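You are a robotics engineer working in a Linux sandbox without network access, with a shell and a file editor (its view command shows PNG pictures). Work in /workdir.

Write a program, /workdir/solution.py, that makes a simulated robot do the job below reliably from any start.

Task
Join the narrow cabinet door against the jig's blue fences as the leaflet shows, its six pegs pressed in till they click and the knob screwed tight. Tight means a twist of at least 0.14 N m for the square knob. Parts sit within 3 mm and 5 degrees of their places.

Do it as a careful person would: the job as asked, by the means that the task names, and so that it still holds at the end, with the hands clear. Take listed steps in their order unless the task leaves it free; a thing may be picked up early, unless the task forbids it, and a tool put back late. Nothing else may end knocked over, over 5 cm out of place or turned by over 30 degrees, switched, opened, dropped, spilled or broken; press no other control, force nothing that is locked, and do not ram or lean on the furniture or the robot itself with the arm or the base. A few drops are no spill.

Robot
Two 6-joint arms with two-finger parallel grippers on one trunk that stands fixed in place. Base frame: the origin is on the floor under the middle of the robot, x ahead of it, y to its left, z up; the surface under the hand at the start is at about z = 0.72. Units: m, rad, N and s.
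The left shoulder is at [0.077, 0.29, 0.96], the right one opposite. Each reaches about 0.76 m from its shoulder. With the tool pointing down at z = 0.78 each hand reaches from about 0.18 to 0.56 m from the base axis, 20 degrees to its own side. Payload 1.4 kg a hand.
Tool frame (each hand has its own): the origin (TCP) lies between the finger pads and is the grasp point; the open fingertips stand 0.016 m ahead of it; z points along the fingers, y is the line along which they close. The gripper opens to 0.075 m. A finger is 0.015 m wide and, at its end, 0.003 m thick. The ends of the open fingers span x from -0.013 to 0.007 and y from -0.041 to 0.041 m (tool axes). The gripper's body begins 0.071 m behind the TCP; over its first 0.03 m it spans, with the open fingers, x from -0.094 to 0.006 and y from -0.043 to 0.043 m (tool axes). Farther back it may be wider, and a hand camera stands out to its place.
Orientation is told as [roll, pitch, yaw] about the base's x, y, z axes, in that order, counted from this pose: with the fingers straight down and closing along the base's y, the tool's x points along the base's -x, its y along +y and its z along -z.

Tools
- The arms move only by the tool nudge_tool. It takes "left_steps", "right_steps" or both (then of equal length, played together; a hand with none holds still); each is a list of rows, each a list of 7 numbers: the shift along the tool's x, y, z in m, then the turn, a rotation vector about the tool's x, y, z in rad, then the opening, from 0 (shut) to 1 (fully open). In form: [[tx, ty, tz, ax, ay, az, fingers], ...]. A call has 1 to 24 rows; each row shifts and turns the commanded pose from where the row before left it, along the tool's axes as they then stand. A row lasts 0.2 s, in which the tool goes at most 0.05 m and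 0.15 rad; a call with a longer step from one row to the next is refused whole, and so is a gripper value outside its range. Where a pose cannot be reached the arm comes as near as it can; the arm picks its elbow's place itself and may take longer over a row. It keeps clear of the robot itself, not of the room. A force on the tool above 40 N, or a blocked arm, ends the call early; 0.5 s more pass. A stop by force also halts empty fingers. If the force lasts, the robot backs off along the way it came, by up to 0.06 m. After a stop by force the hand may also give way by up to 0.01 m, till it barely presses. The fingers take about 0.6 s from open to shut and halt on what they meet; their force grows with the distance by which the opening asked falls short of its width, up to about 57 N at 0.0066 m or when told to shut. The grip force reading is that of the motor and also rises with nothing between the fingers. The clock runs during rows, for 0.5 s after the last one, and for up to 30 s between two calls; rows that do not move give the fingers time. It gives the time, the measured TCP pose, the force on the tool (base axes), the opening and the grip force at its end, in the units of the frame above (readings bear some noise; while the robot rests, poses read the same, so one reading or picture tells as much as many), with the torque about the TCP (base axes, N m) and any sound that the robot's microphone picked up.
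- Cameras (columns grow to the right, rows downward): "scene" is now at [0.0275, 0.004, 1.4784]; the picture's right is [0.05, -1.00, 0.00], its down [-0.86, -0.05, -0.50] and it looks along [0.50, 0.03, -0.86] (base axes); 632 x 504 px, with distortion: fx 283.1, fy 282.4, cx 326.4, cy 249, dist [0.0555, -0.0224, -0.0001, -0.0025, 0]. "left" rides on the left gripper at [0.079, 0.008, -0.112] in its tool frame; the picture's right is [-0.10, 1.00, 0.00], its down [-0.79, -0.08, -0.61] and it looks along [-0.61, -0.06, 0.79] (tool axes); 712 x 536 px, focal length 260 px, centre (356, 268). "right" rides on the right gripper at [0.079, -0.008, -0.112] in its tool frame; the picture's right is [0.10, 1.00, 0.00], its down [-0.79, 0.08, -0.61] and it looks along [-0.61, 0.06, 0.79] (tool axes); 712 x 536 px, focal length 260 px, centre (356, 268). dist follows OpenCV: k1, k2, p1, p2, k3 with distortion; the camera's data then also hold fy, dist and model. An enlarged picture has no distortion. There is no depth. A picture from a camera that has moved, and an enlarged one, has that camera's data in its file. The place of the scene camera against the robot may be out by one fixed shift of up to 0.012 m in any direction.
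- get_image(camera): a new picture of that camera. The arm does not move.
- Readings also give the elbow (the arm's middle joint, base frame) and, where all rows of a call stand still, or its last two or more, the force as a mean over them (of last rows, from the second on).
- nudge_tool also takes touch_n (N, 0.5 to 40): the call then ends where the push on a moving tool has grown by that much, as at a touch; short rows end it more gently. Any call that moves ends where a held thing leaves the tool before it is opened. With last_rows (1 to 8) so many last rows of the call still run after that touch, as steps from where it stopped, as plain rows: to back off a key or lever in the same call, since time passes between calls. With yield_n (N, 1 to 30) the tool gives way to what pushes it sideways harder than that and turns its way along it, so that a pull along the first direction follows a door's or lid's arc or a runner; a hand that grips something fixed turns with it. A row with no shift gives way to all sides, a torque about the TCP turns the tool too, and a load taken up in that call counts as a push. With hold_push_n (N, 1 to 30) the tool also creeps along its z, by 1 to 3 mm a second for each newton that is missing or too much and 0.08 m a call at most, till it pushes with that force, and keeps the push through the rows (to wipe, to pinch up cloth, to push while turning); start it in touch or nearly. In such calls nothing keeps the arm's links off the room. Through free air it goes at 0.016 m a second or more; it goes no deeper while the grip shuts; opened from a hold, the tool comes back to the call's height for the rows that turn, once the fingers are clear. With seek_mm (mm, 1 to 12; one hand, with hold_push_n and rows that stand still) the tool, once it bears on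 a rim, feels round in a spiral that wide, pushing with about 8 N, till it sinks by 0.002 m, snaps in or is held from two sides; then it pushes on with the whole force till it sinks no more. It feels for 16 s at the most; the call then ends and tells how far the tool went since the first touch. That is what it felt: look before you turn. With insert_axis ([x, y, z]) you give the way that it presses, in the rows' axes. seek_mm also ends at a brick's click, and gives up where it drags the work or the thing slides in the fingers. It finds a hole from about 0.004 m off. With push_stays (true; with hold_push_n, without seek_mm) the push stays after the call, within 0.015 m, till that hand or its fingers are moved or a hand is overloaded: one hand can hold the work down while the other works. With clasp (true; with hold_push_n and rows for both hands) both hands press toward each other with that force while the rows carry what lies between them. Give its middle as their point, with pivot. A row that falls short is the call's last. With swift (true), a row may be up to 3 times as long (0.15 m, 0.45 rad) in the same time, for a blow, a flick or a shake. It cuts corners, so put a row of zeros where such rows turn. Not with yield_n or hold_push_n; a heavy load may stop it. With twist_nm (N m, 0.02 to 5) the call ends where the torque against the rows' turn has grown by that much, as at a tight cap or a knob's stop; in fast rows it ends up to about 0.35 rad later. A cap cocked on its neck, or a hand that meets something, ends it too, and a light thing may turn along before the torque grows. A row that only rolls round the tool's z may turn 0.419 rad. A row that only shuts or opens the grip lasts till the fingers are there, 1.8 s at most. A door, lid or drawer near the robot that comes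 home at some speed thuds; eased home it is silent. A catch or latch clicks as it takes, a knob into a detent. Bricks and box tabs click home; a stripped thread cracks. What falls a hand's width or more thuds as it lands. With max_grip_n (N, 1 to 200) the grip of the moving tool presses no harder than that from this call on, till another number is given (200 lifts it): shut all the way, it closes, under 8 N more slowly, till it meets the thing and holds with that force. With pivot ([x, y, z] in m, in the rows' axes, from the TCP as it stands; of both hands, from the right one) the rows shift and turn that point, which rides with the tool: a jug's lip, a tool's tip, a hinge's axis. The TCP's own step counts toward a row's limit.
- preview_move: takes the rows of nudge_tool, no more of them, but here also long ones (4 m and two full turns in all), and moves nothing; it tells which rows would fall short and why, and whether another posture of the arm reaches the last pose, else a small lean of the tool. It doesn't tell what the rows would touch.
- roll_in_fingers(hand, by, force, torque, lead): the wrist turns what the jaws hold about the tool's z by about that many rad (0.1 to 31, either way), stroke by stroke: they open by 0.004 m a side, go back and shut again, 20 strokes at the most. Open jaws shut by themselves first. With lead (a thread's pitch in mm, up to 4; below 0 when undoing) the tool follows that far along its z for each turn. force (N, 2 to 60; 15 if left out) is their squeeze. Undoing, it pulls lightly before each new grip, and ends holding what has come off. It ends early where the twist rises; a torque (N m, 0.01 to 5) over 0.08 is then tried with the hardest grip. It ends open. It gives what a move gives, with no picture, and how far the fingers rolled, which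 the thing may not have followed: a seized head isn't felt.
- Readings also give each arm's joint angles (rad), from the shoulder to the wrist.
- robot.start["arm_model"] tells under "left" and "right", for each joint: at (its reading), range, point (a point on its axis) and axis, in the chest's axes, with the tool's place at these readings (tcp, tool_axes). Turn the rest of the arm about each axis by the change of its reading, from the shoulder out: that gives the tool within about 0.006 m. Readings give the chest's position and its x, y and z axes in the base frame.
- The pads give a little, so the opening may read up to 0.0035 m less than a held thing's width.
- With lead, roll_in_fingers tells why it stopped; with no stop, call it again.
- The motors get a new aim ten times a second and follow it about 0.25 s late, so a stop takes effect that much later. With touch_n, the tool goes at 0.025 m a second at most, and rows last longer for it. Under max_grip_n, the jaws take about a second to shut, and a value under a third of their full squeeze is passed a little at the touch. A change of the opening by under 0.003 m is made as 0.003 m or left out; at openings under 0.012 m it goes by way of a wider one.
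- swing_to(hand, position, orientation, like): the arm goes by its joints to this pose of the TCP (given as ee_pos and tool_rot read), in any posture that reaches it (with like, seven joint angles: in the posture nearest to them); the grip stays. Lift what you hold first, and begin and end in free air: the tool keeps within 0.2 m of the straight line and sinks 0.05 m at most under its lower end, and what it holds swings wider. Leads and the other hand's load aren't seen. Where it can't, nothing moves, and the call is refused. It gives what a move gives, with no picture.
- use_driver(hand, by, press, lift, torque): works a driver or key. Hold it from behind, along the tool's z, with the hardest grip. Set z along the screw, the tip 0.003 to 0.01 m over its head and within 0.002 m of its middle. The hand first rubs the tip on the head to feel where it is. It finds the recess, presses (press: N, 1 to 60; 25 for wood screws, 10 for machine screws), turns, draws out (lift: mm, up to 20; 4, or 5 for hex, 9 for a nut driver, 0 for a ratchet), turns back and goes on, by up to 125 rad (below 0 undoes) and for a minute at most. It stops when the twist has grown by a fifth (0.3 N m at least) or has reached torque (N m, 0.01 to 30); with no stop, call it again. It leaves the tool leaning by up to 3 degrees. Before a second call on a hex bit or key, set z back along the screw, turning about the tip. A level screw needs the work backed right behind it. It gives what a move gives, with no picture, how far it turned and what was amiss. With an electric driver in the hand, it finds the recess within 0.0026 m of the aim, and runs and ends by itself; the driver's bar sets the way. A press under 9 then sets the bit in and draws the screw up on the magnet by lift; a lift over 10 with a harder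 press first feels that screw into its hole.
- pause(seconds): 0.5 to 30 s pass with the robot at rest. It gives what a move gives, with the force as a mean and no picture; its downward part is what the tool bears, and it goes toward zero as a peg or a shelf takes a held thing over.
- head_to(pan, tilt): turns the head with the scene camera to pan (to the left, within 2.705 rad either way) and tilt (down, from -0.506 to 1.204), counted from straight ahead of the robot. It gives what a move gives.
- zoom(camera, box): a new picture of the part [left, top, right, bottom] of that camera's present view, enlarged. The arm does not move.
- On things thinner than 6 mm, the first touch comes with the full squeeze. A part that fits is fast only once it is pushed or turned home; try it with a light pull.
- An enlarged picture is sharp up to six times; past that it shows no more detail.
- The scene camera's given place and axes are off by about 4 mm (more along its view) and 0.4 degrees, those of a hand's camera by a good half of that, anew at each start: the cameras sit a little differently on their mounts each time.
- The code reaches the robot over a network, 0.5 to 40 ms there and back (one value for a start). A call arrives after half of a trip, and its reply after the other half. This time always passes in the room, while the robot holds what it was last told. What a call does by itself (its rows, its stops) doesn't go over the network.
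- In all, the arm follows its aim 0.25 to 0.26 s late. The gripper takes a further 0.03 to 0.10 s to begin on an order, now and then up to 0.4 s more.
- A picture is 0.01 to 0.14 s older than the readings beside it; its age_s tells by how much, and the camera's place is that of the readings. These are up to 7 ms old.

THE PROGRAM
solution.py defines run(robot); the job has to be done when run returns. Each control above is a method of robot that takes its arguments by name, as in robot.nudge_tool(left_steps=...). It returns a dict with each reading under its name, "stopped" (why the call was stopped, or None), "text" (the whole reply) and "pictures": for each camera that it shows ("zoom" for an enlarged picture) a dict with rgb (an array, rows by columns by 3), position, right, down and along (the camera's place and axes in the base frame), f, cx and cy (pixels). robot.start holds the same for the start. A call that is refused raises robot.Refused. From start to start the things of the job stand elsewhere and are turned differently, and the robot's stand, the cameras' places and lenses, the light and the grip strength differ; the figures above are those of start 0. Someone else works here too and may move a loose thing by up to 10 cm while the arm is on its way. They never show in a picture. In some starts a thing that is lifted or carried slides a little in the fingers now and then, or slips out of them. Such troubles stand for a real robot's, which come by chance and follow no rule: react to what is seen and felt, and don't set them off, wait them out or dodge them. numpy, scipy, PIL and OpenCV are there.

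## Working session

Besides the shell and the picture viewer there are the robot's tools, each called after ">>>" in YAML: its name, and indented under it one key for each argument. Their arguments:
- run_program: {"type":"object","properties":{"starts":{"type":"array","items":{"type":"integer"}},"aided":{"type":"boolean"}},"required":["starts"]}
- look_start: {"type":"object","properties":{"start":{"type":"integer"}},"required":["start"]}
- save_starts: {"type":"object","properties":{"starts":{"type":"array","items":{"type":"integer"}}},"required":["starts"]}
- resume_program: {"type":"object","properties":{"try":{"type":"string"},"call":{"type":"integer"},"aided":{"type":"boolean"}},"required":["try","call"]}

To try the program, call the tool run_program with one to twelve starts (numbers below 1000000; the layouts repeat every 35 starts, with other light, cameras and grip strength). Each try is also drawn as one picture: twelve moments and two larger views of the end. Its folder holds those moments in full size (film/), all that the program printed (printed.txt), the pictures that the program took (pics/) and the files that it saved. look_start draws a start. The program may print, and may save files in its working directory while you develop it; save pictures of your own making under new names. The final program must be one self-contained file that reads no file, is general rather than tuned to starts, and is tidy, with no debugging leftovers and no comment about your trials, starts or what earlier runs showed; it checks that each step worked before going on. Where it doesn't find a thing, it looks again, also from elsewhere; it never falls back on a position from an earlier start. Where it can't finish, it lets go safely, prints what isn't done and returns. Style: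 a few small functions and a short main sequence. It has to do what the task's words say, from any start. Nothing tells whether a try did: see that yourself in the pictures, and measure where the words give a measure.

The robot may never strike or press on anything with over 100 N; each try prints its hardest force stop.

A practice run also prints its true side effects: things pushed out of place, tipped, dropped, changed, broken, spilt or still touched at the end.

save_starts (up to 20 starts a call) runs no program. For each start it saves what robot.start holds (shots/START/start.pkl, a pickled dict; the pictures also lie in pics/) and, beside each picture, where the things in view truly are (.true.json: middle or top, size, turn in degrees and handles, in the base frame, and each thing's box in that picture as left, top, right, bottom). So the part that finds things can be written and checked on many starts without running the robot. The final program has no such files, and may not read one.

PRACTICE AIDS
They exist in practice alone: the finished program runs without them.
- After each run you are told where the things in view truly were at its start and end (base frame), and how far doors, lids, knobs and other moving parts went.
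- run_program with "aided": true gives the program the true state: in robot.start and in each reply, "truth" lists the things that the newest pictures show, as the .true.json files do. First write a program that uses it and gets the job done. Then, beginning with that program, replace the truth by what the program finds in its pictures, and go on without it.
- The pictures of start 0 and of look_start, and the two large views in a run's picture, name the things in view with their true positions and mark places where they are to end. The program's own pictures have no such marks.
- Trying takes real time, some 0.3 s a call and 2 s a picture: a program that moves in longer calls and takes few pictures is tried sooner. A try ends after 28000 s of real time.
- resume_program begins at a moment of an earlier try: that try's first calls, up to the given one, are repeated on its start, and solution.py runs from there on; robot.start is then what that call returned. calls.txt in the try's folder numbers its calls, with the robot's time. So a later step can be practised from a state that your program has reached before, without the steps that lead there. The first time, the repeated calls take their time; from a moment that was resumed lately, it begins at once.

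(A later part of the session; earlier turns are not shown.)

```bash
cd /workdir; cat src/20_fit.py src/30_find.py
```

```text
# ---------------------------------------------------------------- matching shapes to pictures

def facing_of(normals):
    return np.round(np.arctan2(normals[..., 1], normals[..., 0]) * 8 / np.pi).astype(int) % 8


def gradients(tone):
    """The slope of the colour that changes most, and for eight directions whether it faces about that way."""
    dx, dy = (cv2.Sobel(tone, cv2.CV_32F, *order) / 8 for order in ((1, 0), (0, 1)))
    channel = (dx ** 2 + dy ** 2).argmax(2)[..., None]
    dx, dy = (np.take_along_axis(d, channel, 2)[..., 0] for d in (dx, dy))
    angle = np.arctan2(dy, dx)
    return dx, dy, [np.abs(wrap(angle - k * np.pi / 8, np.pi)) < 0.36 for k in range(8)]


class Picture:
    def __init__(self, data):
        self.rgb, self.f, self.centre = data["rgb"], data["f"], np.array([data["cx"], data["cy"]])
        self.size = np.array(self.rgb.shape[1::-1])
        self.told = pose(data["position"],
                         Rotation.from_matrix(np.c_[data["right"], data["down"], data["along"]]).as_matrix())
        self.tone = cv2.GaussianBlur(np.log(self.rgb.astype(np.float32) + 40), (0, 0), 0.9)

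    def distances(self):
        """For each of eight directions, how many pixels it is to the next edge that faces about that way."""
        dx, dy, facing = gradients(self.tone)
        edges = cv2.Canny(np.int16(dx * 8000), np.int16(dy * 8000), 120, 240, L2gradient=True) > 0
        return np.array([cv2.distanceTransform(np.uint8(~(edges & way)), cv2.DIST_L2, 3) for way in facing])

    def pixels(self, camera, points):
        seen = apply(inverse(camera), points)
        return seen[..., :2] / seen[..., 2:].clip(0.005) * self.f + self.centre

    def within(self, pixels, margin=3):
        return ((pixels > margin) & (pixels < self.size - 1 - margin)).all(-1)

    def find_edges(self, pixels, normals, reach):
        """How far along its normal each pixel lies from the likeliest edge, and how strong that edge is."""
        steps = np.arange(-reach - 2.0, reach + 3)
        line = pixels[:, None] + normals[:, None] * steps[:, None]
        along = normals[:, None, ::-1] * (1, -1)
        profile = sum(cv2.remap(self.tone, (line + along * k).astype(np.float32), None, cv2.INTER_LINEAR,
                                borderMode=cv2.BORDER_REPLICATE) for k in (-1.5, 0, 1.5)) / 3
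        slope = norm(profile[:, 2:] - profile[:, :-2]) / 2
        before, here, after = slope[:, :-2], slope[:, 1:-1], slope[:, 2:]
        merit = np.sqrt(here) * (here > before) * (here >= after) * np.exp(-0.8 * (steps[2:-2] / reach) ** 2)
        best = np.arange(len(pixels)), merit.argmax(1)
        bend = np.minimum(before[best] - 2 * here[best] + after[best], -1e-9)
        return steps[2:-2][best[1]] + ((before[best] - after[best]) / bend / 2).clip(-1, 1), here[best] * (merit[best] > 0)


def spread(*sigmas):
    """A square root of a twist's covariance, without the directions that are fixed."""
    return np.diag(sigmas)[:, np.array(sigmas) > 0]


def sliding(shift, angle):
    return spread(shift, shift, 0, 0, 0, angle)


FIXED = np.zeros((6, 0))


class Fit:
    """Moves a camera and some things, each within its spread, till their edges lie on those in the pictures.

    The camera sits at `mount` on a carrier; `loose` pairs things with spreads; `cover` only hides edges.
    """

    def __init__(self, pictures, carrier, mount, doubt, loose, cover=()):
        self.pictures, self.mount, self.cover = pictures, mount, list(cover)
        self.things = [thing for thing, _ in loose]
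        self.starts = [carrier] + [thing.pose for thing in self.things]
        self.roots = [doubt] + [root for _, root in loose]
        ends = np.cumsum([0] + [root.shape[1] for root in self.roots])
        self.spans = [slice(a, b) for a, b in zip(ends, ends[1:])]
        self.guess = np.zeros(ends[-1])
        self.information = np.eye(ends[-1])
        self.matches, self.overall = [0.0] * len(self.things), 0.0

    def poses(self):
        return [twisted(T, root @ self.guess[span]) for T, root, span in zip(self.starts, self.roots, self.spans)]

    def visible(self):
        carrier, *poses = self.poses()
        eye = (carrier @ self.mount)[:3, 3]
        blockers = [(t.shape, T) for t, T in zip(self.things, poses)] + [(t.shape, t.pose) for t in self.cover]
        result = []
        for thing, T in zip(self.things, poses):
            chosen = np.flatnonzero(thing.shape.outline(apply(inverse(T), eye)))
            sight = (T[:3, 3] - eye) / norm(T[:3, 3] - eye)
            for shape, at in blockers:
                if norm(np.cross(at[:3, 3] - eye, sight)) < shape.radius + 2 * thing.shape.radius:
                    back = inverse(at)
                    chosen = chosen[~shape.hides(apply(back @ T, thing.shape.points[chosen]), apply(back, eye))]
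            result.append(chosen)
        return result

    def project(self, picture, visible):
        """Pixels, normals, sizes of a mm in pixels, owners and derivatives by the guess of the edge points."""
        carrier, *poses = self.poses()
        camera, parts = carrier @ self.mount, []
        for k, (thing, T, chosen) in enumerate(zip(self.things, poses, visible)):
            points = apply(T, thing.shape.points[chosen])
            seen = apply(inverse(camera), points)
            depth = seen[:, 2:].clip(0.005)
            by_place = (camera[:3, :2].T - (seen[:, :2] / depth)[..., None] * camera[:3, 2]) * (picture.f / depth)[..., None]
            tangents = np.einsum("nij,nj->ni", by_place, thing.shape.tangents[chosen] @ T[:3, :3].T)
            slope = np.zeros((len(points), 2, len(self.guess)))
            for index, origin, sign in ((0, carrier, -1), (k + 1, T, 1)):
                by_turn = np.cross((points - origin[:3, 3])[:, None], by_place)
                slope[..., self.spans[index]] = sign * np.concatenate([by_place, by_turn], 2) @ self.roots[index]
            pixels = picture.pixels(camera, points)
            keep = picture.within(pixels) & (seen[:, 2] > 0.02) & (norm(tangents) * thing.shape.gaps[chosen] > 3)
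            normals = tangents[:, ::-1] * (1, -1) / norm(tangents).clip(1e-9)[:, None]
            parts.append([a[keep] for a in (pixels, normals, picture.f / depth[:, 0] / 1000, np.full(len(keep), k), slope)])
        return [np.concatenate(column) for column in zip(*parts)]

    def search(self, tries=1000):
        """Annealed random search over the whole spread, in the first picture."""
        picture = self.pictures[0]
        pixels, normals, _, owner, slope = self.project(picture, self.visible())
        if len(pixels) < 10:
            return self
        share = np.bincount(owner)[owner] ** -0.5
        some = RANDOM.choice(len(pixels), min(300, len(pixels)), replace=False, p=share / share.sum())
        pixels, normals, slope = pixels[some], normals[some], slope[some]
        facing, distances = facing_of(normals), picture.distances
        across = np.einsum("ni,nik->nk", normals, slope)
        stiffness = across.T @ across / len(across)
        guesses = RANDOM.normal(size=(tries, len(self.guess))) * 1.3
        guesses[0] = self.guess
        for blur in np.geomspace(max(3.0, np.trace(stiffness) ** 0.5 / 2.5), 2, 9):
            moved = pixels + ((guesses - self.guess) @ slope.reshape(-1, len(self.guess)).T).reshape(tries, -1, 2)
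            column, row = moved.clip(0, picture.size - 1).round().astype(int).transpose(2, 0, 1)
            closeness = np.exp(-0.5 * (distances[facing, row, column] / blur) ** 2).mean(1)
            score = 70 * closeness - 0.5 * (guesses ** 2).sum(1)
            best = guesses[score.argmax()]
            odds = np.exp((score - score.max()) / 2.5)
            step = np.linalg.cholesky(np.linalg.inv(4 * np.eye(len(best)) + 1.5 * stiffness / blur ** 2))
            guesses = guesses[RANDOM.choice(tries, tries, p=odds / odds.sum())] + RANDOM.normal(size=guesses.shape) @ step.T
            guesses[0] = best
        self.guess = best
        return self

    def refine(self, reaches=(7, 5, 4, 3, 3)):
        """Robust least squares on the nearest edges; also tells how much of each thing lies on an edge."""
        for count, reach in enumerate(reaches):
            if count % 2 == 0:
                visible = self.visible()
            rows = []
            for picture in self.pictures:
                pixels, normals, scale, owner, slope = self.project(picture, visible)
                if len(pixels):
                    offset, strength = picture.find_edges(pixels, normals, reach)
                    rows.append((offset, strength, np.hypot(0.5, 0.15 * scale), owner, np.einsum("ni,nik->nk", normals, slope)))
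            if not rows:
                return self
            offset, strength, noise, owner, slope = (np.concatenate(column) for column in zip(*rows))
            trust = ((strength - 0.012) / 0.025).clip(0, 1)
            change = np.zeros_like(self.guess)
            for _ in range(4):
                miss = offset - slope @ change
                weight = trust / (noise ** 2 + miss ** 2 * (3 / reach) ** 2) / 6
                self.information = np.eye(len(change)) + slope.T @ (slope * weight[:, None])
                change = np.linalg.solve(self.information, slope.T @ (weight * offset) - self.guess)
            self.guess = self.guess + change
        on_edge = (strength > 0.018) & (np.abs(offset - slope @ change) < 2 * noise)
        self.matches = [on_edge[owner == k].sum() / max(20, (owner == k).sum()) for k in range(len(self.things))]
        self.overall = on_edge.sum() / max(60, len(on_edge))
        return self

    def keep(self):
        """Gives the things their fitted poses and returns the carrier's."""
        carrier, *poses = self.poses()
        for thing, T, match in zip(self.things, poses, self.matches):
            thing.pose, thing.match = T, match
        return carrier

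    def kept(self):
        self.keep()
        return self.things[0]

# ---------------------------------------------------------------- finding things with the head camera

REGION = box(0.17, 0.83, -0.6, 0.6, TABLE, TABLE + 0.03)
CELL = 0.0025


def mosaic(tiles):
    """Enlarged pictures from one place, joined into one picture."""
    f = np.mean([tile["f"] for tile in tiles])
    corners = [((0, 0), tile["rgb"].shape[1::-1]) - np.array([tile["cx"], tile["cy"]]) for tile in tiles]
    corners = np.vstack([c * f / tile["f"] for c, tile in zip(corners, tiles)])
    centre, size = -corners.min(0), tuple(int(n) for n in np.ptp(corners, axis=0))
    total, weight = 0, 1e-6
    for tile in tiles:
        scale = f / tile["f"]
        warp = np.c_[scale * np.eye(2), centre - scale * np.array([tile["cx"], tile["cy"]])]
        inner = np.pad(np.ones(np.array(tile["rgb"].shape[:2]) - 6, np.uint8), 3)
        share = cv2.warpAffine(cv2.distanceTransform(inner, cv2.DIST_L1, 3).clip(0, 12), warp, size)[..., None]
        total = total + share * cv2.warpAffine(tile["rgb"], warp, size, flags=cv2.INTER_CUBIC)
        weight = weight + share
    return Picture({**tiles[0], "rgb": np.uint8(total / weight), "f": f, "cx": centre[0], "cy": centre[1]})


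class Overview:
    """A picture of the table from high up, and the search for things in it."""

    def __init__(self, picture, camera, cover):
        self.picture, self.camera, self.cover, self.maps = picture, camera, list(cover), {}
        self.xs, self.ys = (np.arange(REGION[0, k] - 0.03, REGION[-1, k], CELL / 2) for k in (0, 1))

    def open_view(self):
        """Which pixels no cover takes up."""
        mask = np.uint8(self.picture.rgb.any(2))
        for thing in self.cover:
            for solid in thing.shape.solids:
                corners = self.picture.pixels(self.camera, apply(thing.pose, solid))
                cv2.fillConvexPoly(mask, cv2.convexHull(np.int32(corners.clip(-9999, 9999))), 0)
        return cv2.erode(mask, np.ones((5, 5)))

    def edge_map(self, height):
        """Seen from straight above at this height: how near each cell is to an edge, for eight directions."""
        if height not in self.maps:
            points = np.stack(np.broadcast_arrays(self.xs, self.ys[:, None], TABLE + height), -1)
            pixels = self.picture.pixels(self.camera, points).astype(np.float32)
            dx, dy, facing = gradients(cv2.remap(self.picture.tone, pixels, None, cv2.INTER_LINEAR))
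            strength = ((np.hypot(dx, dy) - 0.012) / 0.04).clip(0, 1)
            near = np.array([cv2.blur(cv2.dilate(strength * way, np.ones((3, 3))), (3, 3)) for way in facing])
            near = np.where(cv2.remap(self.open_view, pixels, None, cv2.INTER_NEAREST), near, 0.2)
            self.maps[height] = np.pad(np.uint16(100 * near[:, ::2, ::2]), ((0, 0), (160, 160), (160, 160)))
        return self.maps[height]

    def candidates(self, kind, count):
        """The poses on the table in which the outer edges of the shape's upper faces lie best on edges."""
        shape = SHAPES[kind]
        beside = (shape.points[:, None] + ring(0.0025, 0, corners=4)[:4]) * (1, 1, 0)
        rims = np.all([shape.distance(beside + z * UP) > 0 for z in (0.0095, 0.018)], 0)
        upper = np.maximum(shape.one[:, 2], shape.other[:, 2]) > 0.99
        sides = [np.flatnonzero(upper & rim) for rim in rims.T]
        sides = np.array([side[np.linspace(0, len(side) - 1, 16).astype(int)] for side in sides])
        heights = np.array([0.0125, 0.019, 0.0245])[np.digitize(shape.points[sides, 2], (0.016, 0.022))]
        rows, columns = len(self.ys[::2]), len(self.xs[::2])
        best, best_yaw = np.zeros((rows, columns)), np.zeros((rows, columns))
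        limit = {"jig": 0.2, "knob": np.pi / 4}.get(kind, np.pi / 2)
        for yaw in np.arange(-limit, limit, 0.0035 / shape.radius):
            offsets = np.round(apply(flat(0, 0, 0, yaw), shape.points[sides])[..., :2] / CELL).astype(int) + 160
            facing = facing_of(apply(flat(0, 0, 0, yaw + np.pi / 2), shape.tangents[sides]))
            score = np.prod([sum((self.edge_map(height)[k, j:j + rows, i:i + columns] for (i, j), k, height in zip(*side)), 100)
                             for side in zip(offsets, facing, heights)], 0, float)
            best_yaw[score > best] = yaw
            best = np.maximum(best, score)
        for _ in range(count):
            j, i = np.unravel_index(best.argmax(), best.shape)
            cv2.circle(best, (int(i), int(j)), 7, 0, -1)
            yield flat(self.xs[2 * i], self.ys[2 * j], TABLE, best_yaw[j, i])

    def fit(self, kind, T, root, doubt=FIXED, more_cover=()):
        return Fit([self.picture], self.camera, np.eye(4), doubt, [(Thing(kind, T), root)], [*self.cover, *more_cover])

    def find_jig(self):
        """Finds the jig and, by its known size, the true height and tilt of the camera."""
        fits = [self.fit("jig", T, sliding(0.008, 0.015), spread(0, 0, 0.008, 0.006, 0.006, 0)).search().refine()
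                for T in self.candidates("jig", 4)]
        fit = max(fits, key=lambda fit: fit.matches[0])
        self.camera, self.maps = fit.keep(), {}
        return fit.things[0]

    def find_leaflet(self, jig):
        fits = [self.fit("leaflet", jig.pose @ flat(x, y), sliding(0.025, 0.12)).search().refine()
                for x in (0.07, 0.11, 0.15) for y in (-0.21, -0.16, -0.11)]
        return max(fits, key=lambda fit: fit.matches[0]).kept()

    def find_parts(self, wanted, known):
        """The best matches, as many of each kind as wanted, that overlap neither each other nor known things."""
        options, eye = [], self.camera[:3, 3]
        for kind in set(wanted):
            root = sliding(0.002, 0.002 / SHAPES[kind].radius)
            for T in self.candidates(kind, wanted.count(kind) + len(known) + 7):
                ray = T[:3, 3] + 0.016 * UP - eye
                ground = min(BOARD, ground_under(ray_at(eye, ray, BOARD + 0.016), known))
                T = pose(ray_at(eye, ray, ground + 0.016) - 0.016 * UP, T[:3, :3])
                options += [self.fit(kind, T @ flat(0, 0, 0, yaw), root).refine().kept()
                            for yaw in ((0, np.pi) if kind == "stile" else (0,))]
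        found = []
        for thing in sorted(options, key=lambda t: -t.match * t.shape.radius ** 0.15):
            if thing.kind.endswith("rail") and (thing.kind == "knob rail") != self.has_stud(thing):
                continue
            if (thing.match > 0.5 and [t.kind for t in found].count(thing.kind) < wanted.count(thing.kind)
                    and not any(overlap(thing, other) for other in found + known)):
                found.append(thing)
        return found

    def still_there(self, thing, things):
        """Whether the thing lies about where it did; its pose is then made exact."""
        others = [other for other in things if other is not thing]
        fit = self.fit(thing.kind, thing.pose, sliding(0.003, 0.003 / thing.shape.radius), more_cover=others).search().refine()
        thing.pose = fit.poses()[1]
        return fit.matches[0] > 0.6

    def has_stud(self, rail):
        spots = apply(rail.pose, np.vstack([ring(radius, z) for radius in (0.5, 1.5, 3) for z in (19, 23, 27)]) / 1000)
        pixels = self.picture.pixels(self.camera, spots).astype(np.float32)
        tones = cv2.remap(self.picture.tone, pixels[None], None, cv2.INTER_LINEAR)[0]
        return np.ptp(tones, axis=0).max() > 0.25

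    def hue(self):
        """Red over green and green over blue, judged against the grey table."""
        tone = np.log(cv2.GaussianBlur(self.picture.rgb.astype(np.float32), (0, 0), 0.8) + 8)
        hue = tone[..., :2] - tone[..., 1:]
        return hue - np.median(hue[(norm(hue) < 0.25) & (self.open_view > 0)], 0)

    def table_edge(self, start, outward):
        """Where the grey of the table, or the view of it, ends on the way outward from the start."""
        across = np.cross(UP, outward) * np.linspace(-0.14, 0.14, 40)[:, None]
        line = start + np.outer(np.arange(0, 0.35, 0.002), outward)
        pixels = self.picture.pixels(self.camera, line[:, None] + across).astype(np.float32)
        other = np.where(self.open_view, self.hue.sum(2) > 0.17, 1).astype(np.float32)
        off = cv2.remap(other, pixels, None, cv2.INTER_NEAREST, borderValue=1).mean(1) > 0.8
        return line[np.r_[off[:-1], True].argmax()]

    def walnut(self):
        """How much each pixel has the pegs' colour."""
        hue = self.hue
        return ((hue[..., 0] - 0.7 * np.abs(hue[..., 1] - 0.5 * hue[..., 0]) - 0.04) / 0.13).clip(0, 1) * self.open_view

    def blobs(self, distance):
        """How much each pixel is the middle of a walnut spot as large as a peg's head at this distance."""
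        size = 0.007 * self.picture.f / distance
        return size, cv2.GaussianBlur(self.walnut, (0, 0), 0.5 * size) - cv2.GaussianBlur(self.walnut, (0, 0), 1.6 * size)

    def find_pegs(self, count, known):
        (size, blobs), found = self.blobs(self.camera[2, 3] - TABLE), []
        for _ in range(count + 20):
            row, column = np.unravel_index(blobs.argmax(), blobs.shape)
            if blobs[row, column] < 0.2:
                break
            cv2.circle(blobs, (int(column), int(row)), int(1.8 * size), 0, -1)
            peg = self.peg_at(np.array([column, row]), known)
            if peg.match > 0.66 and all(norm(peg.place - other.place) > 0.011 for other in found + known):
                found.append(peg)
        return sorted(found, key=lambda peg: -peg.match)[:count]

    def peg_near(self, place, known):
        size, blobs = self.blobs(norm(place - self.camera[:3, 3]))
        pixels = np.stack(np.indices(blobs.shape)[::-1], -1)
        blobs = blobs * np.exp(-(norm(pixels - self.picture.pixels(self.camera, place)) / size / 2) ** 2)
        return self.peg_at(pixels[np.unravel_index(blobs.argmax(), blobs.shape)], known)

    def peg_at(self, pixel, known):
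        """The peg that best explains the colour and the edges around this pixel."""
        options = map(self.walnut_likeness, peg_poses(self.camera[:3, 3], self.ray(pixel), known))
        options = [(likeness - 0.25 * (T[2, 2] < 0.9 and T[2, 3] > BOARD + 0.01), T) for likeness, T in options]
        pegs = []
        for likeness, T in sorted(options, key=lambda pair: -pair[0])[:3]:
            pegs.append(self.fit("peg", T, sliding(0.001, 0.1), more_cover=known).refine((4, 3, 2)).kept())
            pegs[-1].match = 0.6 * likeness + 0.4 * pegs[-1].match
        return max(pegs, key=lambda peg: peg.match)

    def ray(self, pixel):
        return self.camera[:3, :3] @ np.r_[(pixel - self.picture.centre) / self.picture.f, 1]

    def walnut_likeness(self, T):
        """How well the outline of a peg near this pose covers the colour, and the pose shifted to fit best."""
        solids = SHAPES["peg"].solids[:1 if T[2, 2] > 0.9 else 2]
        middle = self.picture.pixels(self.camera, T[:3, 3])
        scale = norm(T[:3, 3] - self.camera[:3, 3]) / self.picture.f / 0.0004
        outline = np.zeros((100, 100), np.float32)
        for solid in solids:
            corners = (self.picture.pixels(self.camera, apply(T, solid)) - middle) * scale + 49.5
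            cv2.fillConvexPoly(outline, cv2.convexHull(np.int32(corners.round())), 1)
        patch = cv2.warpAffine(self.walnut, np.c_[scale * np.eye(2), 59.5 - scale * middle], (120, 120))
        _, likeness, _, corner = cv2.minMaxLoc(cv2.matchTemplate(patch, outline, cv2.TM_CCOEFF_NORMED))
        ray = self.ray(middle + (np.array(corner) - 10) / scale)
        return likeness, pose(ray_at(self.camera[:3, 3], ray, T[2, 3]), T[:3, :3])


def ray_at(eye, ray, height):
    return eye + ray * (height - eye[2]) / ray[2]


def ground_under(place, things):
    """The height of the highest surface at this place."""
    line = np.c_[np.tile(place[:2], (40, 1)), TABLE + 0.001 * np.arange(40) + 0.0005]
    inside = np.any([thing.shape.distance(apply(inverse(thing.pose), line)) < 0 for thing in things], 0)
    return line[inside, 2].max(initial=TABLE - 0.0005) + 0.0005


def peg_poses(eye, ray, known):
    """How a peg that is seen along this ray may rest: lying, on its head, or in a hole of the holder."""
    ground = ground_under(ray_at(eye, ray, TABLE + 0.007), known)
    ground = ground_under(ray_at(eye, ray, ground + 0.007), known)
    for yaw in np.arange(24) * 15 * DEG:
        yield flat(*ray_at(eye, ray, ground + 0.007), yaw) @ pose(axes=turn((0, -np.pi / 2, 0)))
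    yield pose(ray_at(eye, ray, ground + 0.005), FINGERS_DOWN)
    for thing in known:
        for hole in apply(thing.pose, thing.shape.holes):
            if norm(ray_at(eye, ray, hole[2] + 0.005) - hole - 0.005 * UP) < 0.009:
                yield pose(hole + 0.005 * UP)


def overlap(one, other):
    inner = [apply(inverse(b.pose) @ a.pose, a.shape.skin * 0.85 + a.shape.skin.mean(0) * 0.15) for a, b in ((one, other), (other, one))]
    return min(other.shape.distance(inner[0]).min(), one.shape.distance(inner[1]).min()) < -0.001
```

```bash
cd /workdir; cat src/40_arm.py src/50_bench.py
```

```text
# ---------------------------------------------------------------- an arm, and how it differs from its readings

JOINTS = [0, 1, 3, 4, 5, 6]
USUAL_ERRORS = np.r_[[0] * 6, 0, 1, 11, 15, [0] * 8, 2.2, 1.3, 0.4, 0.2, 1.2, 0.6, [0] * 6] / 1000
ERROR_SIZES = np.r_[[40] * 6, 4, 4, 8, 8, 9, 9, 9, 15, 15, 1, 1, 1, [0.6] * 6, 1, 1, 1, 3, 3, 3] / 1000
PLAY = 0.0023
FRICTION_LAG = np.array([1.0, 5.5, 5.0, 8.0, 8.0, 8.0]) / 1000
FLEX = np.array([0, 0.3, 1.5, 11, 15, 0]) / 1000
GIVE = FLEX + 1 / np.array([200, 500, 340, 18, 18, 18])
READING_NOISE = np.r_[[0.0003] * 3, [0.001] * 3]


def read_pose(reply, side):
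    return pose(reply[side + "_ee_pos"], Rotation.from_euler("xyz", reply[side + "_tool_rot"]).as_matrix() @ FINGERS_DOWN)


def straight(*corners):
    """Poses close together on straight lines through the corners."""
    poses = [corners[0]]
    for corner in corners[1:]:
        leg = twist_to(poses[-1], corner)
        count = int(max(norm(leg[:3]) / 0.008, norm(leg[3:]) / 0.05)) + 2
        poses += list(twisted(poses[-1], np.outer(np.arange(1, count + 1) / count, leg)))
    return np.array(poses)


class Linkage:
    """The arm's joints, with a Kalman filter on its errors.

    The errors are: six joint offsets, four sags under gravity, the base's shift and tilt, the tool's shift, six
    backlashes, and a twist that holds only near the present pose.  `taut` tells which way each backlash is taken up.
    """

    def __init__(self, start, side):
        model = start["arm_model"][side]
        self.zero, self.limits = np.array(model["at"])[JOINTS], np.array(model["range"])[JOINTS].T + [[0.03], [-0.03]]
        self.limits[0, 2] = 0.36
        self.pivots = np.array(model["point"])[JOINTS] + start["chest position"]
        self.axes = np.array(model["axis"])[JOINTS]
        self.axes /= norm(self.axes)[:, None]
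        self.tool = pose(np.add(model["tcp"], start["chest position"]),
                         Rotation.from_matrix(np.transpose(model["tool_axes"])).as_matrix())
        self.errors, self.covariance, self.taut = USUAL_ERRORS, np.diag(ERROR_SIZES ** 2), np.zeros(6)

    def chain(self, q):
        """The tool's pose as it would be read, its twist for each joint, and the joints' places."""
        T, pivots, axes = pose(np.zeros((*q.shape[:-1], 3))), [], []
        for k, (pivot, axis) in enumerate(zip(self.pivots, self.axes)):
            pivots.append(T[..., :3, :3] @ pivot + T[..., :3, 3])
            axes.append(T[..., :3, :3] @ axis)
            R = turn((q[..., k, None] - self.zero[k]) * axis)
            T = T @ pose(pivot - R @ pivot, R)
        T, pivots, axes = T @ self.tool, np.stack(pivots, -2), np.stack(axes, -2)
        return T, np.concatenate([np.cross(axes, T[..., None, :3, 3] - pivots), axes], -1).swapaxes(-1, -2), pivots

    def gravity(self, q):
        """Roughly the torques that the links' weights put on the four middle joints."""
        T, twists, pivots = self.chain(q)
        centres = [(pivots[..., k, :] + pivots[..., k + 1, :]) / 2 for k in (1, 2, 3)]
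        centres += [pivots[..., 5, :], (T @ (-0.044, 0, -0.09, 1))[..., :3]]
        weights = 9.81 * np.array([1.3, 1.0, 0.45, 0.4, 0.6])
        return np.stack([sum(w * (np.cross(UP, c - pivots[..., j, :]) * twists[..., 3:, j]).sum(-1)
                             for c, w in zip(centres[j - 1:], weights[j - 1:])) for j in range(1, 5)], -1)

    def true(self, q):
        """The tool's true pose at these readings, and its twists for each error."""
        torques = self.gravity(q)
        bent = q + self.errors[:6]
        bent[..., 1:5] += self.errors[6:10] * torques
        T, twists, _ = self.chain(bent)
        slope = np.zeros((*q.shape[:-1], 6, len(self.errors)))
        slope[..., :6], slope[..., 6:10] = twists, twists[..., 1:5] * torques[..., None, :]
        slope[..., :5, 10:15], slope[..., :3, 15:18] = np.eye(5), T[..., :3, :3]
        slope[..., 18:24], slope[..., 24:] = -twists * self.taut, np.eye(6)
        for k in (0, 1):
            slope[..., :3, 13 + k] = np.cross(np.eye(3)[k], T[..., :3, 3] - self.pivots[0])
        return twisted(T, slope[..., 10:] @ self.errors[10:]), slope

    def solve(self, targets, seed=None, rounds=18):
        """The readings that bring the tool to the targets, and by how much (m) they miss."""
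        if seed is None:
            wrist = targets[..., :3, 3] - 0.19 * targets[..., :3, 2] - self.pivots[0]
            seed = np.zeros((*targets.shape[:-2], 6)) + (0, 0.6, 1.6, 0.6, 1.57, 0)
            seed[..., 0] = self.axes[0, 2] * np.arctan2(wrist[..., 1], wrist[..., 0])
        q, scale = np.zeros((*targets.shape[:-2], 6)) + seed, np.r_[1, 1, 1, 0.15, 0.15, 0.15]
        for _ in range(rounds):
            T, slope = self.true(q)
            miss, twists = twist_to(T, targets) * scale, slope[..., :6] * scale[:, None]
            if norm(miss).max() < 2e-5:
                break
            pull = np.einsum("...ij,...i->...j", twists, miss)
            free = ~((q <= self.limits[0]) & (pull < 0) | (q >= self.limits[1]) & (pull > 0))
            twists = twists * free[..., None, :]
            damping = (2e-5 + 0.2 * norm(miss) ** 2 / (norm(miss) + 0.01))[..., None, None] * np.eye(6)
            step = np.linalg.solve(twists.swapaxes(-1, -2) @ twists + damping, (pull * free)[..., None])[..., 0]
            q = (q + step).clip(*self.limits)
        return q, norm(miss)

    def forget_local(self, travel):
        kept = np.r_[np.ones(24), np.full(6, np.exp(-travel / 0.15))]
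        self.errors = self.errors * kept
        self.covariance = self.covariance * np.outer(kept, kept) + np.diag((1 - kept ** 2) * ERROR_SIZES ** 2)

    def doubt(self, q):
        slope = self.true(q)[1]
        return np.linalg.cholesky(slope @ self.covariance @ slope.T + np.diag(READING_NOISE ** 2))

    def learn(self, q, fit):
        """Takes in what a fit that began with doubt(q) has found out about the tool's pose."""
        gain = self.covariance @ self.true(q)[1].T @ np.linalg.inv(fit.roots[0]).T
        self.errors = self.errors + gain @ fit.guess[:6]
        self.covariance = self.covariance - gain @ (np.eye(6) - np.linalg.inv(fit.information)[:6, :6]) @ gain.T


class Arm(Linkage):
    def __init__(self, robot, side):
        super().__init__(robot.start, side)
        self.robot, self.side, self.sign = robot, side, 1 if side == "left" else -1
        self.q, self.opening, self.held, self.hold = self.zero, 0.075, None, None
        self.parking = pose((0.15, 0.55 * self.sign, 1.02), tool_axes(0.9 * self.sign, 0))
        self.view = Picture(robot.start["pictures"][side])
        self.note(robot.start)
        self.command = self.read
        self.mount = inverse(self.read) @ self.view.told

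    def note(self, reply):
        self.reply, self.read = reply, read_pose(reply, self.side)
        self.width, self.force = reply[self.side + "_width"], np.array(reply[self.side + "_ft_force"])
        q = self.readings_for(self.read, np.array(reply[self.side + "_joint angles"])[JOINTS])
        self.forget_local(0.25 * norm(q - self.q))
        self.q, self.taut = q, (self.taut + (q - self.q) / PLAY).clip(-1, 1)

    def readings_for(self, T, q, damping=1e-3):
        for _ in range(2):
            there, twists, _ = self.chain(q)
            q = q + np.linalg.solve(twists.T @ twists + damping * np.eye(6), twists.T @ twist_to(there, T))
        return q

    @property
    def pose(self):
        return self.true(self.q)[0]

    def send(self, commands, **options):
        """Plays poses, as the robot would read them, row by row; tells whether all were played."""
        self.stopped = None
        for first in range(0, len(commands), 24):
            poses = np.array([self.command, *commands[first:first + 24]])
            steps = twist_to(np.eye(4), inverse(poses[:-1]) @ poses[1:])
            rows = [[*step, float(self.opening / 0.075)] for step in steps.tolist()]
            self.note(self.robot.nudge_tool(**{self.side + "_steps": rows}, **options))
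            self.command = poses[-1]
            if self.reply["stopped"]:
                self.stopped = self.reply
                self.swing(self.read)
                return False
        return True

    def play(self, commands, pace, **options):
        """Goes through these joint commands, easing in and out."""
        poses = np.array([self.command, *self.chain(np.array(commands))[0]])
        legs = twist_to(poses[:-1], poses[1:])
        time = np.r_[0, np.cumsum(np.maximum(norm(legs[:, :3]) / 0.046, norm(legs[:, 3:]) / 0.138) / pace + 1e-9)]
        count = int(np.ceil(time[-1] + 1.2))
        speeds = np.minimum(np.minimum(np.arange(count) + 0.6, np.arange(count)[::-1] * 0.5 + 0.25), 1)
        at = np.interp(np.cumsum(speeds) / speeds.sum() * time[-1], time, np.arange(len(time)))
        leg = at.astype(int).clip(0, len(legs) - 1)
        poses = twisted(poses[leg], legs[leg] * (at - leg)[:, None])
        return self.send([*poses, poses[-1]], **options)

    @property
    def lead(self):
        """How far each joint's command is ahead of its reading."""
        return self.readings_for(self.command, self.q, 1e-7) - self.q

    def follow(self, path, pace, **options):
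        """Goes through these joint readings, with each joint's command ahead by its friction and backlash."""
        lead, taut, commands = self.lead, self.taut, []
        for q, step in zip(path, np.diff([self.q, *path], axis=0)):
            lead, taut = (lead + 6 * step).clip(-FRICTION_LAG, FRICTION_LAG), (taut + step / PLAY).clip(-1, 1)
            commands.append(q + lead + (taut - self.taut) * self.errors[18:24])
        arrived = self.play(commands, pace, **options)
        if arrived:
            self.taut = taut
        return arrived

    def move(self, *targets, pace=0.4, **options):
        """Straight lines of the tool through the targets."""
        path, miss = self.solve(straight(self.pose, *targets)[1:], self.q)
        if miss.max() > 0.006:
            raise Trouble("the way is out of reach")
        return self.follow(path, pace, **options)

    def shift(self, by, stride=0.003, **options):
        """A small move by the three big joints alone, which stick and slip less than those of the wrist."""
        slope, count = self.true(self.q)[1][:3, :3], int(norm(by) / stride) + 1
        step = np.r_[np.linalg.solve(slope.T @ slope + 2e-4 * np.eye(3), slope.T @ by), 0, 0, 0]
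        way = np.sign(step) * (np.abs(step) > 0.0005)
        start = self.q + way * FRICTION_LAG + np.abs(way) * (way - self.taut) * self.errors[18:24]
        before = self.pose
        arrived = self.send(self.chain(start + np.outer(np.r_[1:count + 1, count] / count, step))[0], **options)
        debug("shift", self, by, before, step)
        return arrived

    def miss(self, target, point=(0, 0, 0)):
        """The way from a point that rides on the tool to where it is with the tool at the target."""
        return apply(target, point) - apply(self.pose, point)

    def bearing(self, point):
        """Where a point that rides on the tool is, with the links bent by the upward force on it."""
        twists = self.true(self.q)[1][:3, 1:5]
        return apply(self.pose, point) + twists @ (FLEX[1:5] * twists[2] * max(0.0, self.force[2] - 1))

    def creep(self, spot, point=(0, 0, 0), force=8, tolerance=0.0005):
        """Brings a point of the tool down to the spot in small steps, or till it clicks or pushes this hard.

        Once it bears, the commands of all joints lead so that the push stays upright.  Tells whether it clicked.
        """
        command, level = self.q + self.lead, self.bearing(point)[2]
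        for count in range(80):
            at, twists = self.bearing(point), self.true(self.q)[1][:3, :6]
            debug("press", self, spot - at)
            if norm(spot - at) < tolerance + 0.00003 * count or self.force[2] > force:
                return False
            bears = np.clip((self.force[2] - 2) / 3, 0, 1)
            level = np.clip(level + bears * (at[2] - level), at[2] - 0.004, at[2] + 0.004)
            down = min(level - spot[2], 2.2 * tolerance if norm((spot - at)[:2]) < 2.2 * tolerance and bears < 0.5 else 0.0004)
            steps = np.linalg.solve(twists[:, :3].T @ twists[:, :3] + 2e-4 * np.eye(3), twists[:, :3].T)
            gains = 0.25 * bears + (1 - bears) * np.array([0.7, 0.6, 0.25])
            command[:3] += gains * (steps @ (np.r_[spot[:2], level] - at).clip(-0.004, 0.004)) - steps[:, 2] * down
            command, level = command - 1.6 * bears * GIVE * twists[2], level - down
            if not self.send([self.chain(command)[0]] * 2):
                raise Trouble("the hand was stopped on its way down")
            if "snap" in self.reply["text"] or "click" in self.reply["text"]:
                return True
        return False

    def ease(self):
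        """Takes the push off the tool."""
        self.play([self.q + FLEX * self.true(self.q)[1][2, :6] * max(0.0, self.force[2])], 0.2)

    def grip(self, opening, **options):
        self.opening = min(opening, 0.075)
        self.send([self.command] * 2, **options)

    def swing(self, T):
        """Goes by the robot's own way to a pose as it is read, which also renews the record of the command."""
        self.note(self.robot.swing_to(
            hand=self.side, position=T[:3, 3].tolist(), like=np.insert(self.q, 2, 0).tolist(),
            orientation=Rotation.from_matrix(T[:3, :3] @ FINGERS_DOWN).as_euler("xyz").tolist()))
        self.command = T

    def picture(self, points=None, margin=0.02):
        """A picture of the hand's camera, enlarged around the points if there are any."""
        if points is None:
            return Picture(self.robot.get_image(camera=self.side)["pictures"][self.side])
        view, camera = self.view, self.pose @ self.mount
        pixels = view.pixels(camera, points).clip(0, view.size)
        half = np.ptp(pixels, axis=0) / 2 + margin * view.f / norm(points.mean(0) - camera[:3, 3])
        half = view.size / 2 * np.clip((2 * half / view.size).max(), 1 / 6, 1)
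        middle = ((pixels.min(0) + pixels.max(0)) / 2).clip(half, view.size - half)
        return Picture(self.robot.zoom(camera=self.side, box=np.r_[middle - half, middle + half].tolist())["pictures"]["zoom"])

    def find_mount(self):
        """The open fingertips show how the camera sits on the hand."""
        picture = self.picture(apply(self.pose, OPEN_TIPS.points), 0.008)
        fit = Fit([picture], self.mount, np.eye(4), spread(*[0.0025] * 3, *[0.004] * 3),
                  [(Thing("tips", np.eye(4), OPEN_TIPS), FIXED)]).search().refine()
        if fit.matches[0] > 0.8:
            self.mount = fit.keep()
        return fit.matches[0] > 0.8

# ---------------------------------------------------------------- the bench and what lies on it

PARTS = ["stile", "stile", "rail", "rail", "knob rail", "panel", "panel", "knob", "holder"] + ["peg"] * 6
TIP_SIDES = [(5.5, 16), (-5.2, 15), (-23.2, -6), (-70, -61), (6, -61), (6, -6)]


def finger_points():
    """Points on the edges of the finger on the +y side when shut, with the room that each needs."""
    corners = np.array([(x, np.interp(-z, (-16, 6, 61), (3.2, 6, 26)), z) for x, z in TIP_SIDES])
    shares = [np.linspace(0, 1, n, endpoint=False)[:, None] for n in (4, 8, 6, 1, 6, 8)]
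    outer = np.vstack([a + (b - a) * share for a, b, share in zip(corners, np.roll(corners, -1, 0), shares)])
    points = np.vstack([outer, outer * (1, 0, 1)]) / 1000
    return points, np.interp(-points[:, 2], (0, 0.05), (0.0, 0.003))


FINGER_POINTS, FINGER_ROOM = finger_points()
BODY_POINTS = np.array([(x, y, z) for x in (-94, -60, -25, 6) for y in np.linspace(-43, 43, 7) for z in (-71, -101)]) / 1000
STALK_POINTS = np.array([(79, 0, -114), (60, 0, -119), (40, 0, -124), (20, 0, -129), (-44, 0, -140), (-44, 0, -190)]) / 1000
STALK_ROOM = [0.017, 0.01, 0.01, 0.01, 0.045, 0.055]


def hand_points(opening):
    finger = FINGER_POINTS + (0, opening / 2, 0)
    return (np.vstack([finger, finger * (1, -1, 1), BODY_POINTS, STALK_POINTS]),
            np.r_[FINGER_ROOM, FINGER_ROOM, np.full(len(BODY_POINTS), 0.003), STALK_ROOM])


def clearance(poses, points, room, things):
    """For each pose, the least gap between the points that ride on it and the things; up to 3 cm."""
    gaps = np.full(len(poses), 0.03)
    for thing in things:
        relative = inverse(thing.pose) @ poses
        near = np.flatnonzero(thing.shape.distance(relative[:, :3, 3]) < norm(points).max() + 0.06)
        spots = apply(relative[near], points)
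        rooms = np.broadcast_to(room, spots.shape[:2])
        low, high = thing.shape.bounds
        rows, columns = np.nonzero(np.maximum(low - spots, spots - high).max(-1) - rooms < 0.03)
        np.minimum.at(gaps, near[rows], thing.shape.distance(spots[rows, columns]) - rooms[rows, columns])
    return gaps


def block(kind, *bounds):
    return Thing(kind, np.eye(4), Shape([box(*np.multiply(bounds, 1000))], step=500))


BASE_PLATE = block("base plate", -1, 0.19, -0.45, 0.45, 0.81, 0.92)


def plate_gaps(arm, q):
    """The room between the hand and the robot's own base plate, which the robot judges by its readings."""
    return clearance(arm.chain(q)[0], *hand_points(0.05), [BASE_PLATE])


class Bench:
    """What is known about the table, the things on it and the arms."""

    def __init__(self, robot):
        self.robot, self.arms = robot, [Arm(robot, "left"), Arm(robot, "right")]
        self.loose, self.joined, self.active = [], [], None
        for arm in self.arms:
            arm.swing(arm.parking)
        robot.head_to(pan=0.0, tilt=1.04)
        self.scene = Picture(robot.get_image(camera="scene")["pictures"]["scene"])
        picture = self.head_picture()
        view = Overview(picture, picture.told, [TRUNK])
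        self.jig = view.find_jig()
        if self.jig.match < 0.6:
            raise Trouble("the jig is not in sight")
        self.leaflet, self.head = view.find_leaflet(self.jig), view.camera
        self.left = view.table_edge(apply(self.jig.pose, (-0.05, 0.05, 0)), (0, 1, 0))[1]
        self.furnish()
        self.find_loose(Overview(picture, self.head, [TRUNK, self.leaflet]))
        self.front = min(apply(thing.pose, thing.shape.skin)[:, 0].min() for thing in self.things)

    def furnish(self):
        self.table = block("table", -1, 2, -2, 2, 0, TABLE)
        self.furniture = [self.leaflet, block("chest", self.jig.place[0] - 0.14, 2, self.left, 2, 0, TABLE + 0.125)]

    @property
    def things(self):
        """All that stands on the table."""
        return [thing for thing in (self.jig, *self.joined, *self.loose) if all(thing is not arm.held for arm in self.arms)]

    def head_zoom(self, points):
        pixels = self.scene.pixels(self.scene.told, points)
        middle = (pixels.min(0) + pixels.max(0)) / 2
        half = self.scene.size / 2 * max(1 / 6, ((np.ptp(pixels, axis=0) + 8) / self.scene.size).max())
        return self.robot.zoom(camera="scene", box=np.r_[middle - half, middle + half].tolist())["pictures"]["zoom"]

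    def head_picture(self):
        tiles = itertools.product(((0.17, 0.45), (0.45, 0.83)), ((-0.6, -0.19), (-0.19, 0.19), (0.19, 0.6)))
        return mosaic([self.head_zoom(box(*xs, *ys, TABLE, TABLE)) for xs, ys in tiles])

    def missing(self):
        return list((Counter(PARTS) - Counter(thing.kind for thing in self.joined + self.loose)).elements())

    def find_loose(self, view):
        missing = self.missing()
        self.loose += view.find_parts([kind for kind in missing if kind != "peg"], self.things)
        self.loose += view.find_pegs(missing.count("peg"), self.things)

    def survey(self):
        """Keeps the loose things that are still where they were, and looks for the others anew."""
        self.use(None)
        view = Overview(self.head_picture(), self.head, [TRUNK, self.leaflet])
        self.loose = [thing for thing in self.loose if thing.kind != "peg" and view.still_there(thing, self.things)]
        self.find_loose(view)

    def inspect(self, part, root):
        """Parks the hands and measures a part against the jig in an enlarged picture of the head camera."""
        self.use(None)
        picture = Picture(self.head_zoom(apply(self.jig.pose, box(-0.165, 0.02, -0.35, 0.024, 0.012, 0.03))))
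        others = [thing for thing in self.joined if thing is not part and thing.kind != "peg"]
        loose = [(part, root), (self.jig, FIXED)] + [(thing, self.looseness(thing)) for thing in others]
        fit = Fit([picture], self.head, np.eye(4), spread(0.0005, 0.0005, 0, 0, 0, 0), [(part, root)], self.things_but(part)).search()
        part.pose = fit.poses()[1]
        fit = Fit([picture], self.head, np.eye(4), spread(0.0005, 0.0005, 0.0005, 0, 0, 0.001), loose).refine((4, 3, 3, 2))
        debug("inspect", fit, part)
        if fit.matches[0] < 0.5:
            raise Trouble(f"the {part.kind} is not where it should be")
        fit.keep()

    def any(self, kind):
        """A loose thing of this kind."""
        for thing in self.loose:
            if thing.kind == kind:
                return thing
        raise Trouble(f"no {kind} is in sight")

    def things_but(self, *these):
        return [thing for thing in self.things if all(thing is not other for other in these)]

    def use(self, arm):
        """Only one arm at a time is over the table."""
        if self.active not in (None, arm):
            other, here = self.active, self.active.pose
            other.follow(other.solve(straight(here, shifted(here, UP * max(0.0, TABLE + 0.16 - here[2, 3]))), other.q)[0], 0.8)
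            other.swing(other.parking)
        self.active = arm

    def gaps(self, tools, opening, ignore=(), held=None, hold=None):
        """How far the hand, and what it holds, stays from everything at each of these poses."""
        obstacles = self.things_but(*ignore) + self.furniture + [self.table]
        gaps = clearance(tools, *hand_points(opening), obstacles)
        if held is not None:
            gaps = np.minimum(gaps, clearance(tools, apply(inverse(hold), held.shape.skin), 0.0, obstacles))
        return gaps

    def travel(self, arm, target):
        """Lifts the hand just enough to pass over everything, and brings it to the target."""
        self.use(arm)
        here, best = arm.pose, (0.0, None)
        if arm.solve(target)[1] > 0.003:
            raise Trouble("the place is out of reach")
        for lift in (0.0, 0.015, 0.03, 0.05, 0.08, 0.12, 0.18):
            ends = [shifted(T, UP * max(0.0, min(here[2, 3], target[2, 3]) + lift - T[2, 3])) for T in (here, target)]
            up, down = arm.solve(straight(here, ends[0]), arm.q)[0], arm.solve(straight(ends[1], target))[0]
            across = np.linspace(up[-1], down[0], int(np.abs(down[0] - up[-1]).max() / 0.025) + 2)
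            tools = arm.true(across)[0]
            tools[:, 2, 3] = np.maximum(tools[:, 2, 3], np.linspace(tools[0, 2, 3], tools[-1, 2, 3], len(tools)))
            path = np.vstack([up, arm.solve(tools, across, 5)[0], down])
            tools = arm.true(path)[0]
            gaps = self.gaps(tools, max(arm.opening, arm.width), held=arm.held, hold=arm.hold)
            gaps = np.minimum(gaps, plate_gaps(arm, path) + 0.005)
            gap = gaps[len(up):-len(down)].min()
            legs_free = gaps[:len(up)].min() > min(0, gaps[0]) - 0.002 and gaps[-len(down):].min() > 0
            if legs_free and gap > best[0] and np.abs(np.diff(path, axis=0)).max() < 0.3:
                best = gap, path
            if best[0] > 0.012:
                break
        if best[0] < 0.002:
            raise Trouble("there is no free way")
        if not arm.follow(best[1], 0.6 if arm.held else 0.9):
            raise Trouble("the hand was stopped on its way")

    def look(self, arm, focus=None, root=FIXED, close=None):
        """Fits the things in the hand's picture, and in one enlarged around the close points; the arm learns from it.

        Tells how well the focus matched.
        """
        self.picture = arm.picture()
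        pictures = [self.picture] + ([] if close is None else [arm.picture(close, 0.012)])
        tool, loose = arm.pose, [(focus, root)] if focus else []
        for thing in self.things:
            seen = self.picture.within(self.picture.pixels(tool @ arm.mount, apply(thing.pose, thing.shape.points))).mean()
            size = thing.shape.radius * self.picture.f / norm(thing.place - tool[:3, 3])
            if thing is not focus and seen > 0.05 and size > 20:
                loose.append((thing, FIXED))
        cover = [self.leaflet, *gripper_things(tool, arm.width)]
        if arm.held:
            arm.held.pose = tool @ inverse(arm.hold)
            cover.append(arm.held)
        rough = Fit(pictures, tool, arm.mount, arm.doubt(arm.q), loose, cover).search()
        loose = [(thing, root if thing in (focus, self.jig) else self.looseness(thing)) for thing, root in loose]
        fit = Fit(pictures, tool, arm.mount, arm.doubt(arm.q), loose, cover)
        fit.guess[:len(rough.guess)] = rough.guess
        fit.refine()
        debug("look", fit, arm, focus)
        if fit.overall < 0.45:
            return 0.0
        arm.learn(arm.q, fit)
        if focus and fit.matches[0] > 0.45:
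            focus.pose = fit.poses()[1]
        return fit.matches[0] if focus else fit.overall

    def looseness(self, thing):
        shift = 0.0005 if thing in self.joined else 0.001
        return sliding(shift, min(0.03, 0.6 * shift / thing.shape.radius))

    def calibrate(self, arm):
        """A few looks at the jig from different sides teach the arm its errors."""
        middle = apply(self.jig.pose, (-0.11, -0.165 + 0.04 * arm.sign, 0))
        ahead = np.arctan2(*(middle - arm.pivots[0])[1::-1])
        views = [((-0.05, 0, 0.17), 0, 12), ((-0.02, 0.05, 0.11), -0.7, 25), ((-0.05, -0.05, 0.1), 0.7, 15),
                 ((-0.03, 0, 0.08), 0, 30)]
        mounted, good = False, 0
        for offset, yaw, tilt in views * 2:
            targets = np.array([pose(middle + offset, tool_axes(ahead + yaw, (tilt + more) * DEG)) for more in range(0, 31, 5)])
            self.travel(arm, targets[(strain(self, arm, targets, 0.075, []) + 0.2 * np.arange(len(targets))).argmin()])
            mounted = mounted or arm.find_mount()
            good += self.look(arm) > 0.6
            if mounted and good == len(views):
                return
        raise Trouble(f"the {arm.side} camera does not match what it sees")
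```

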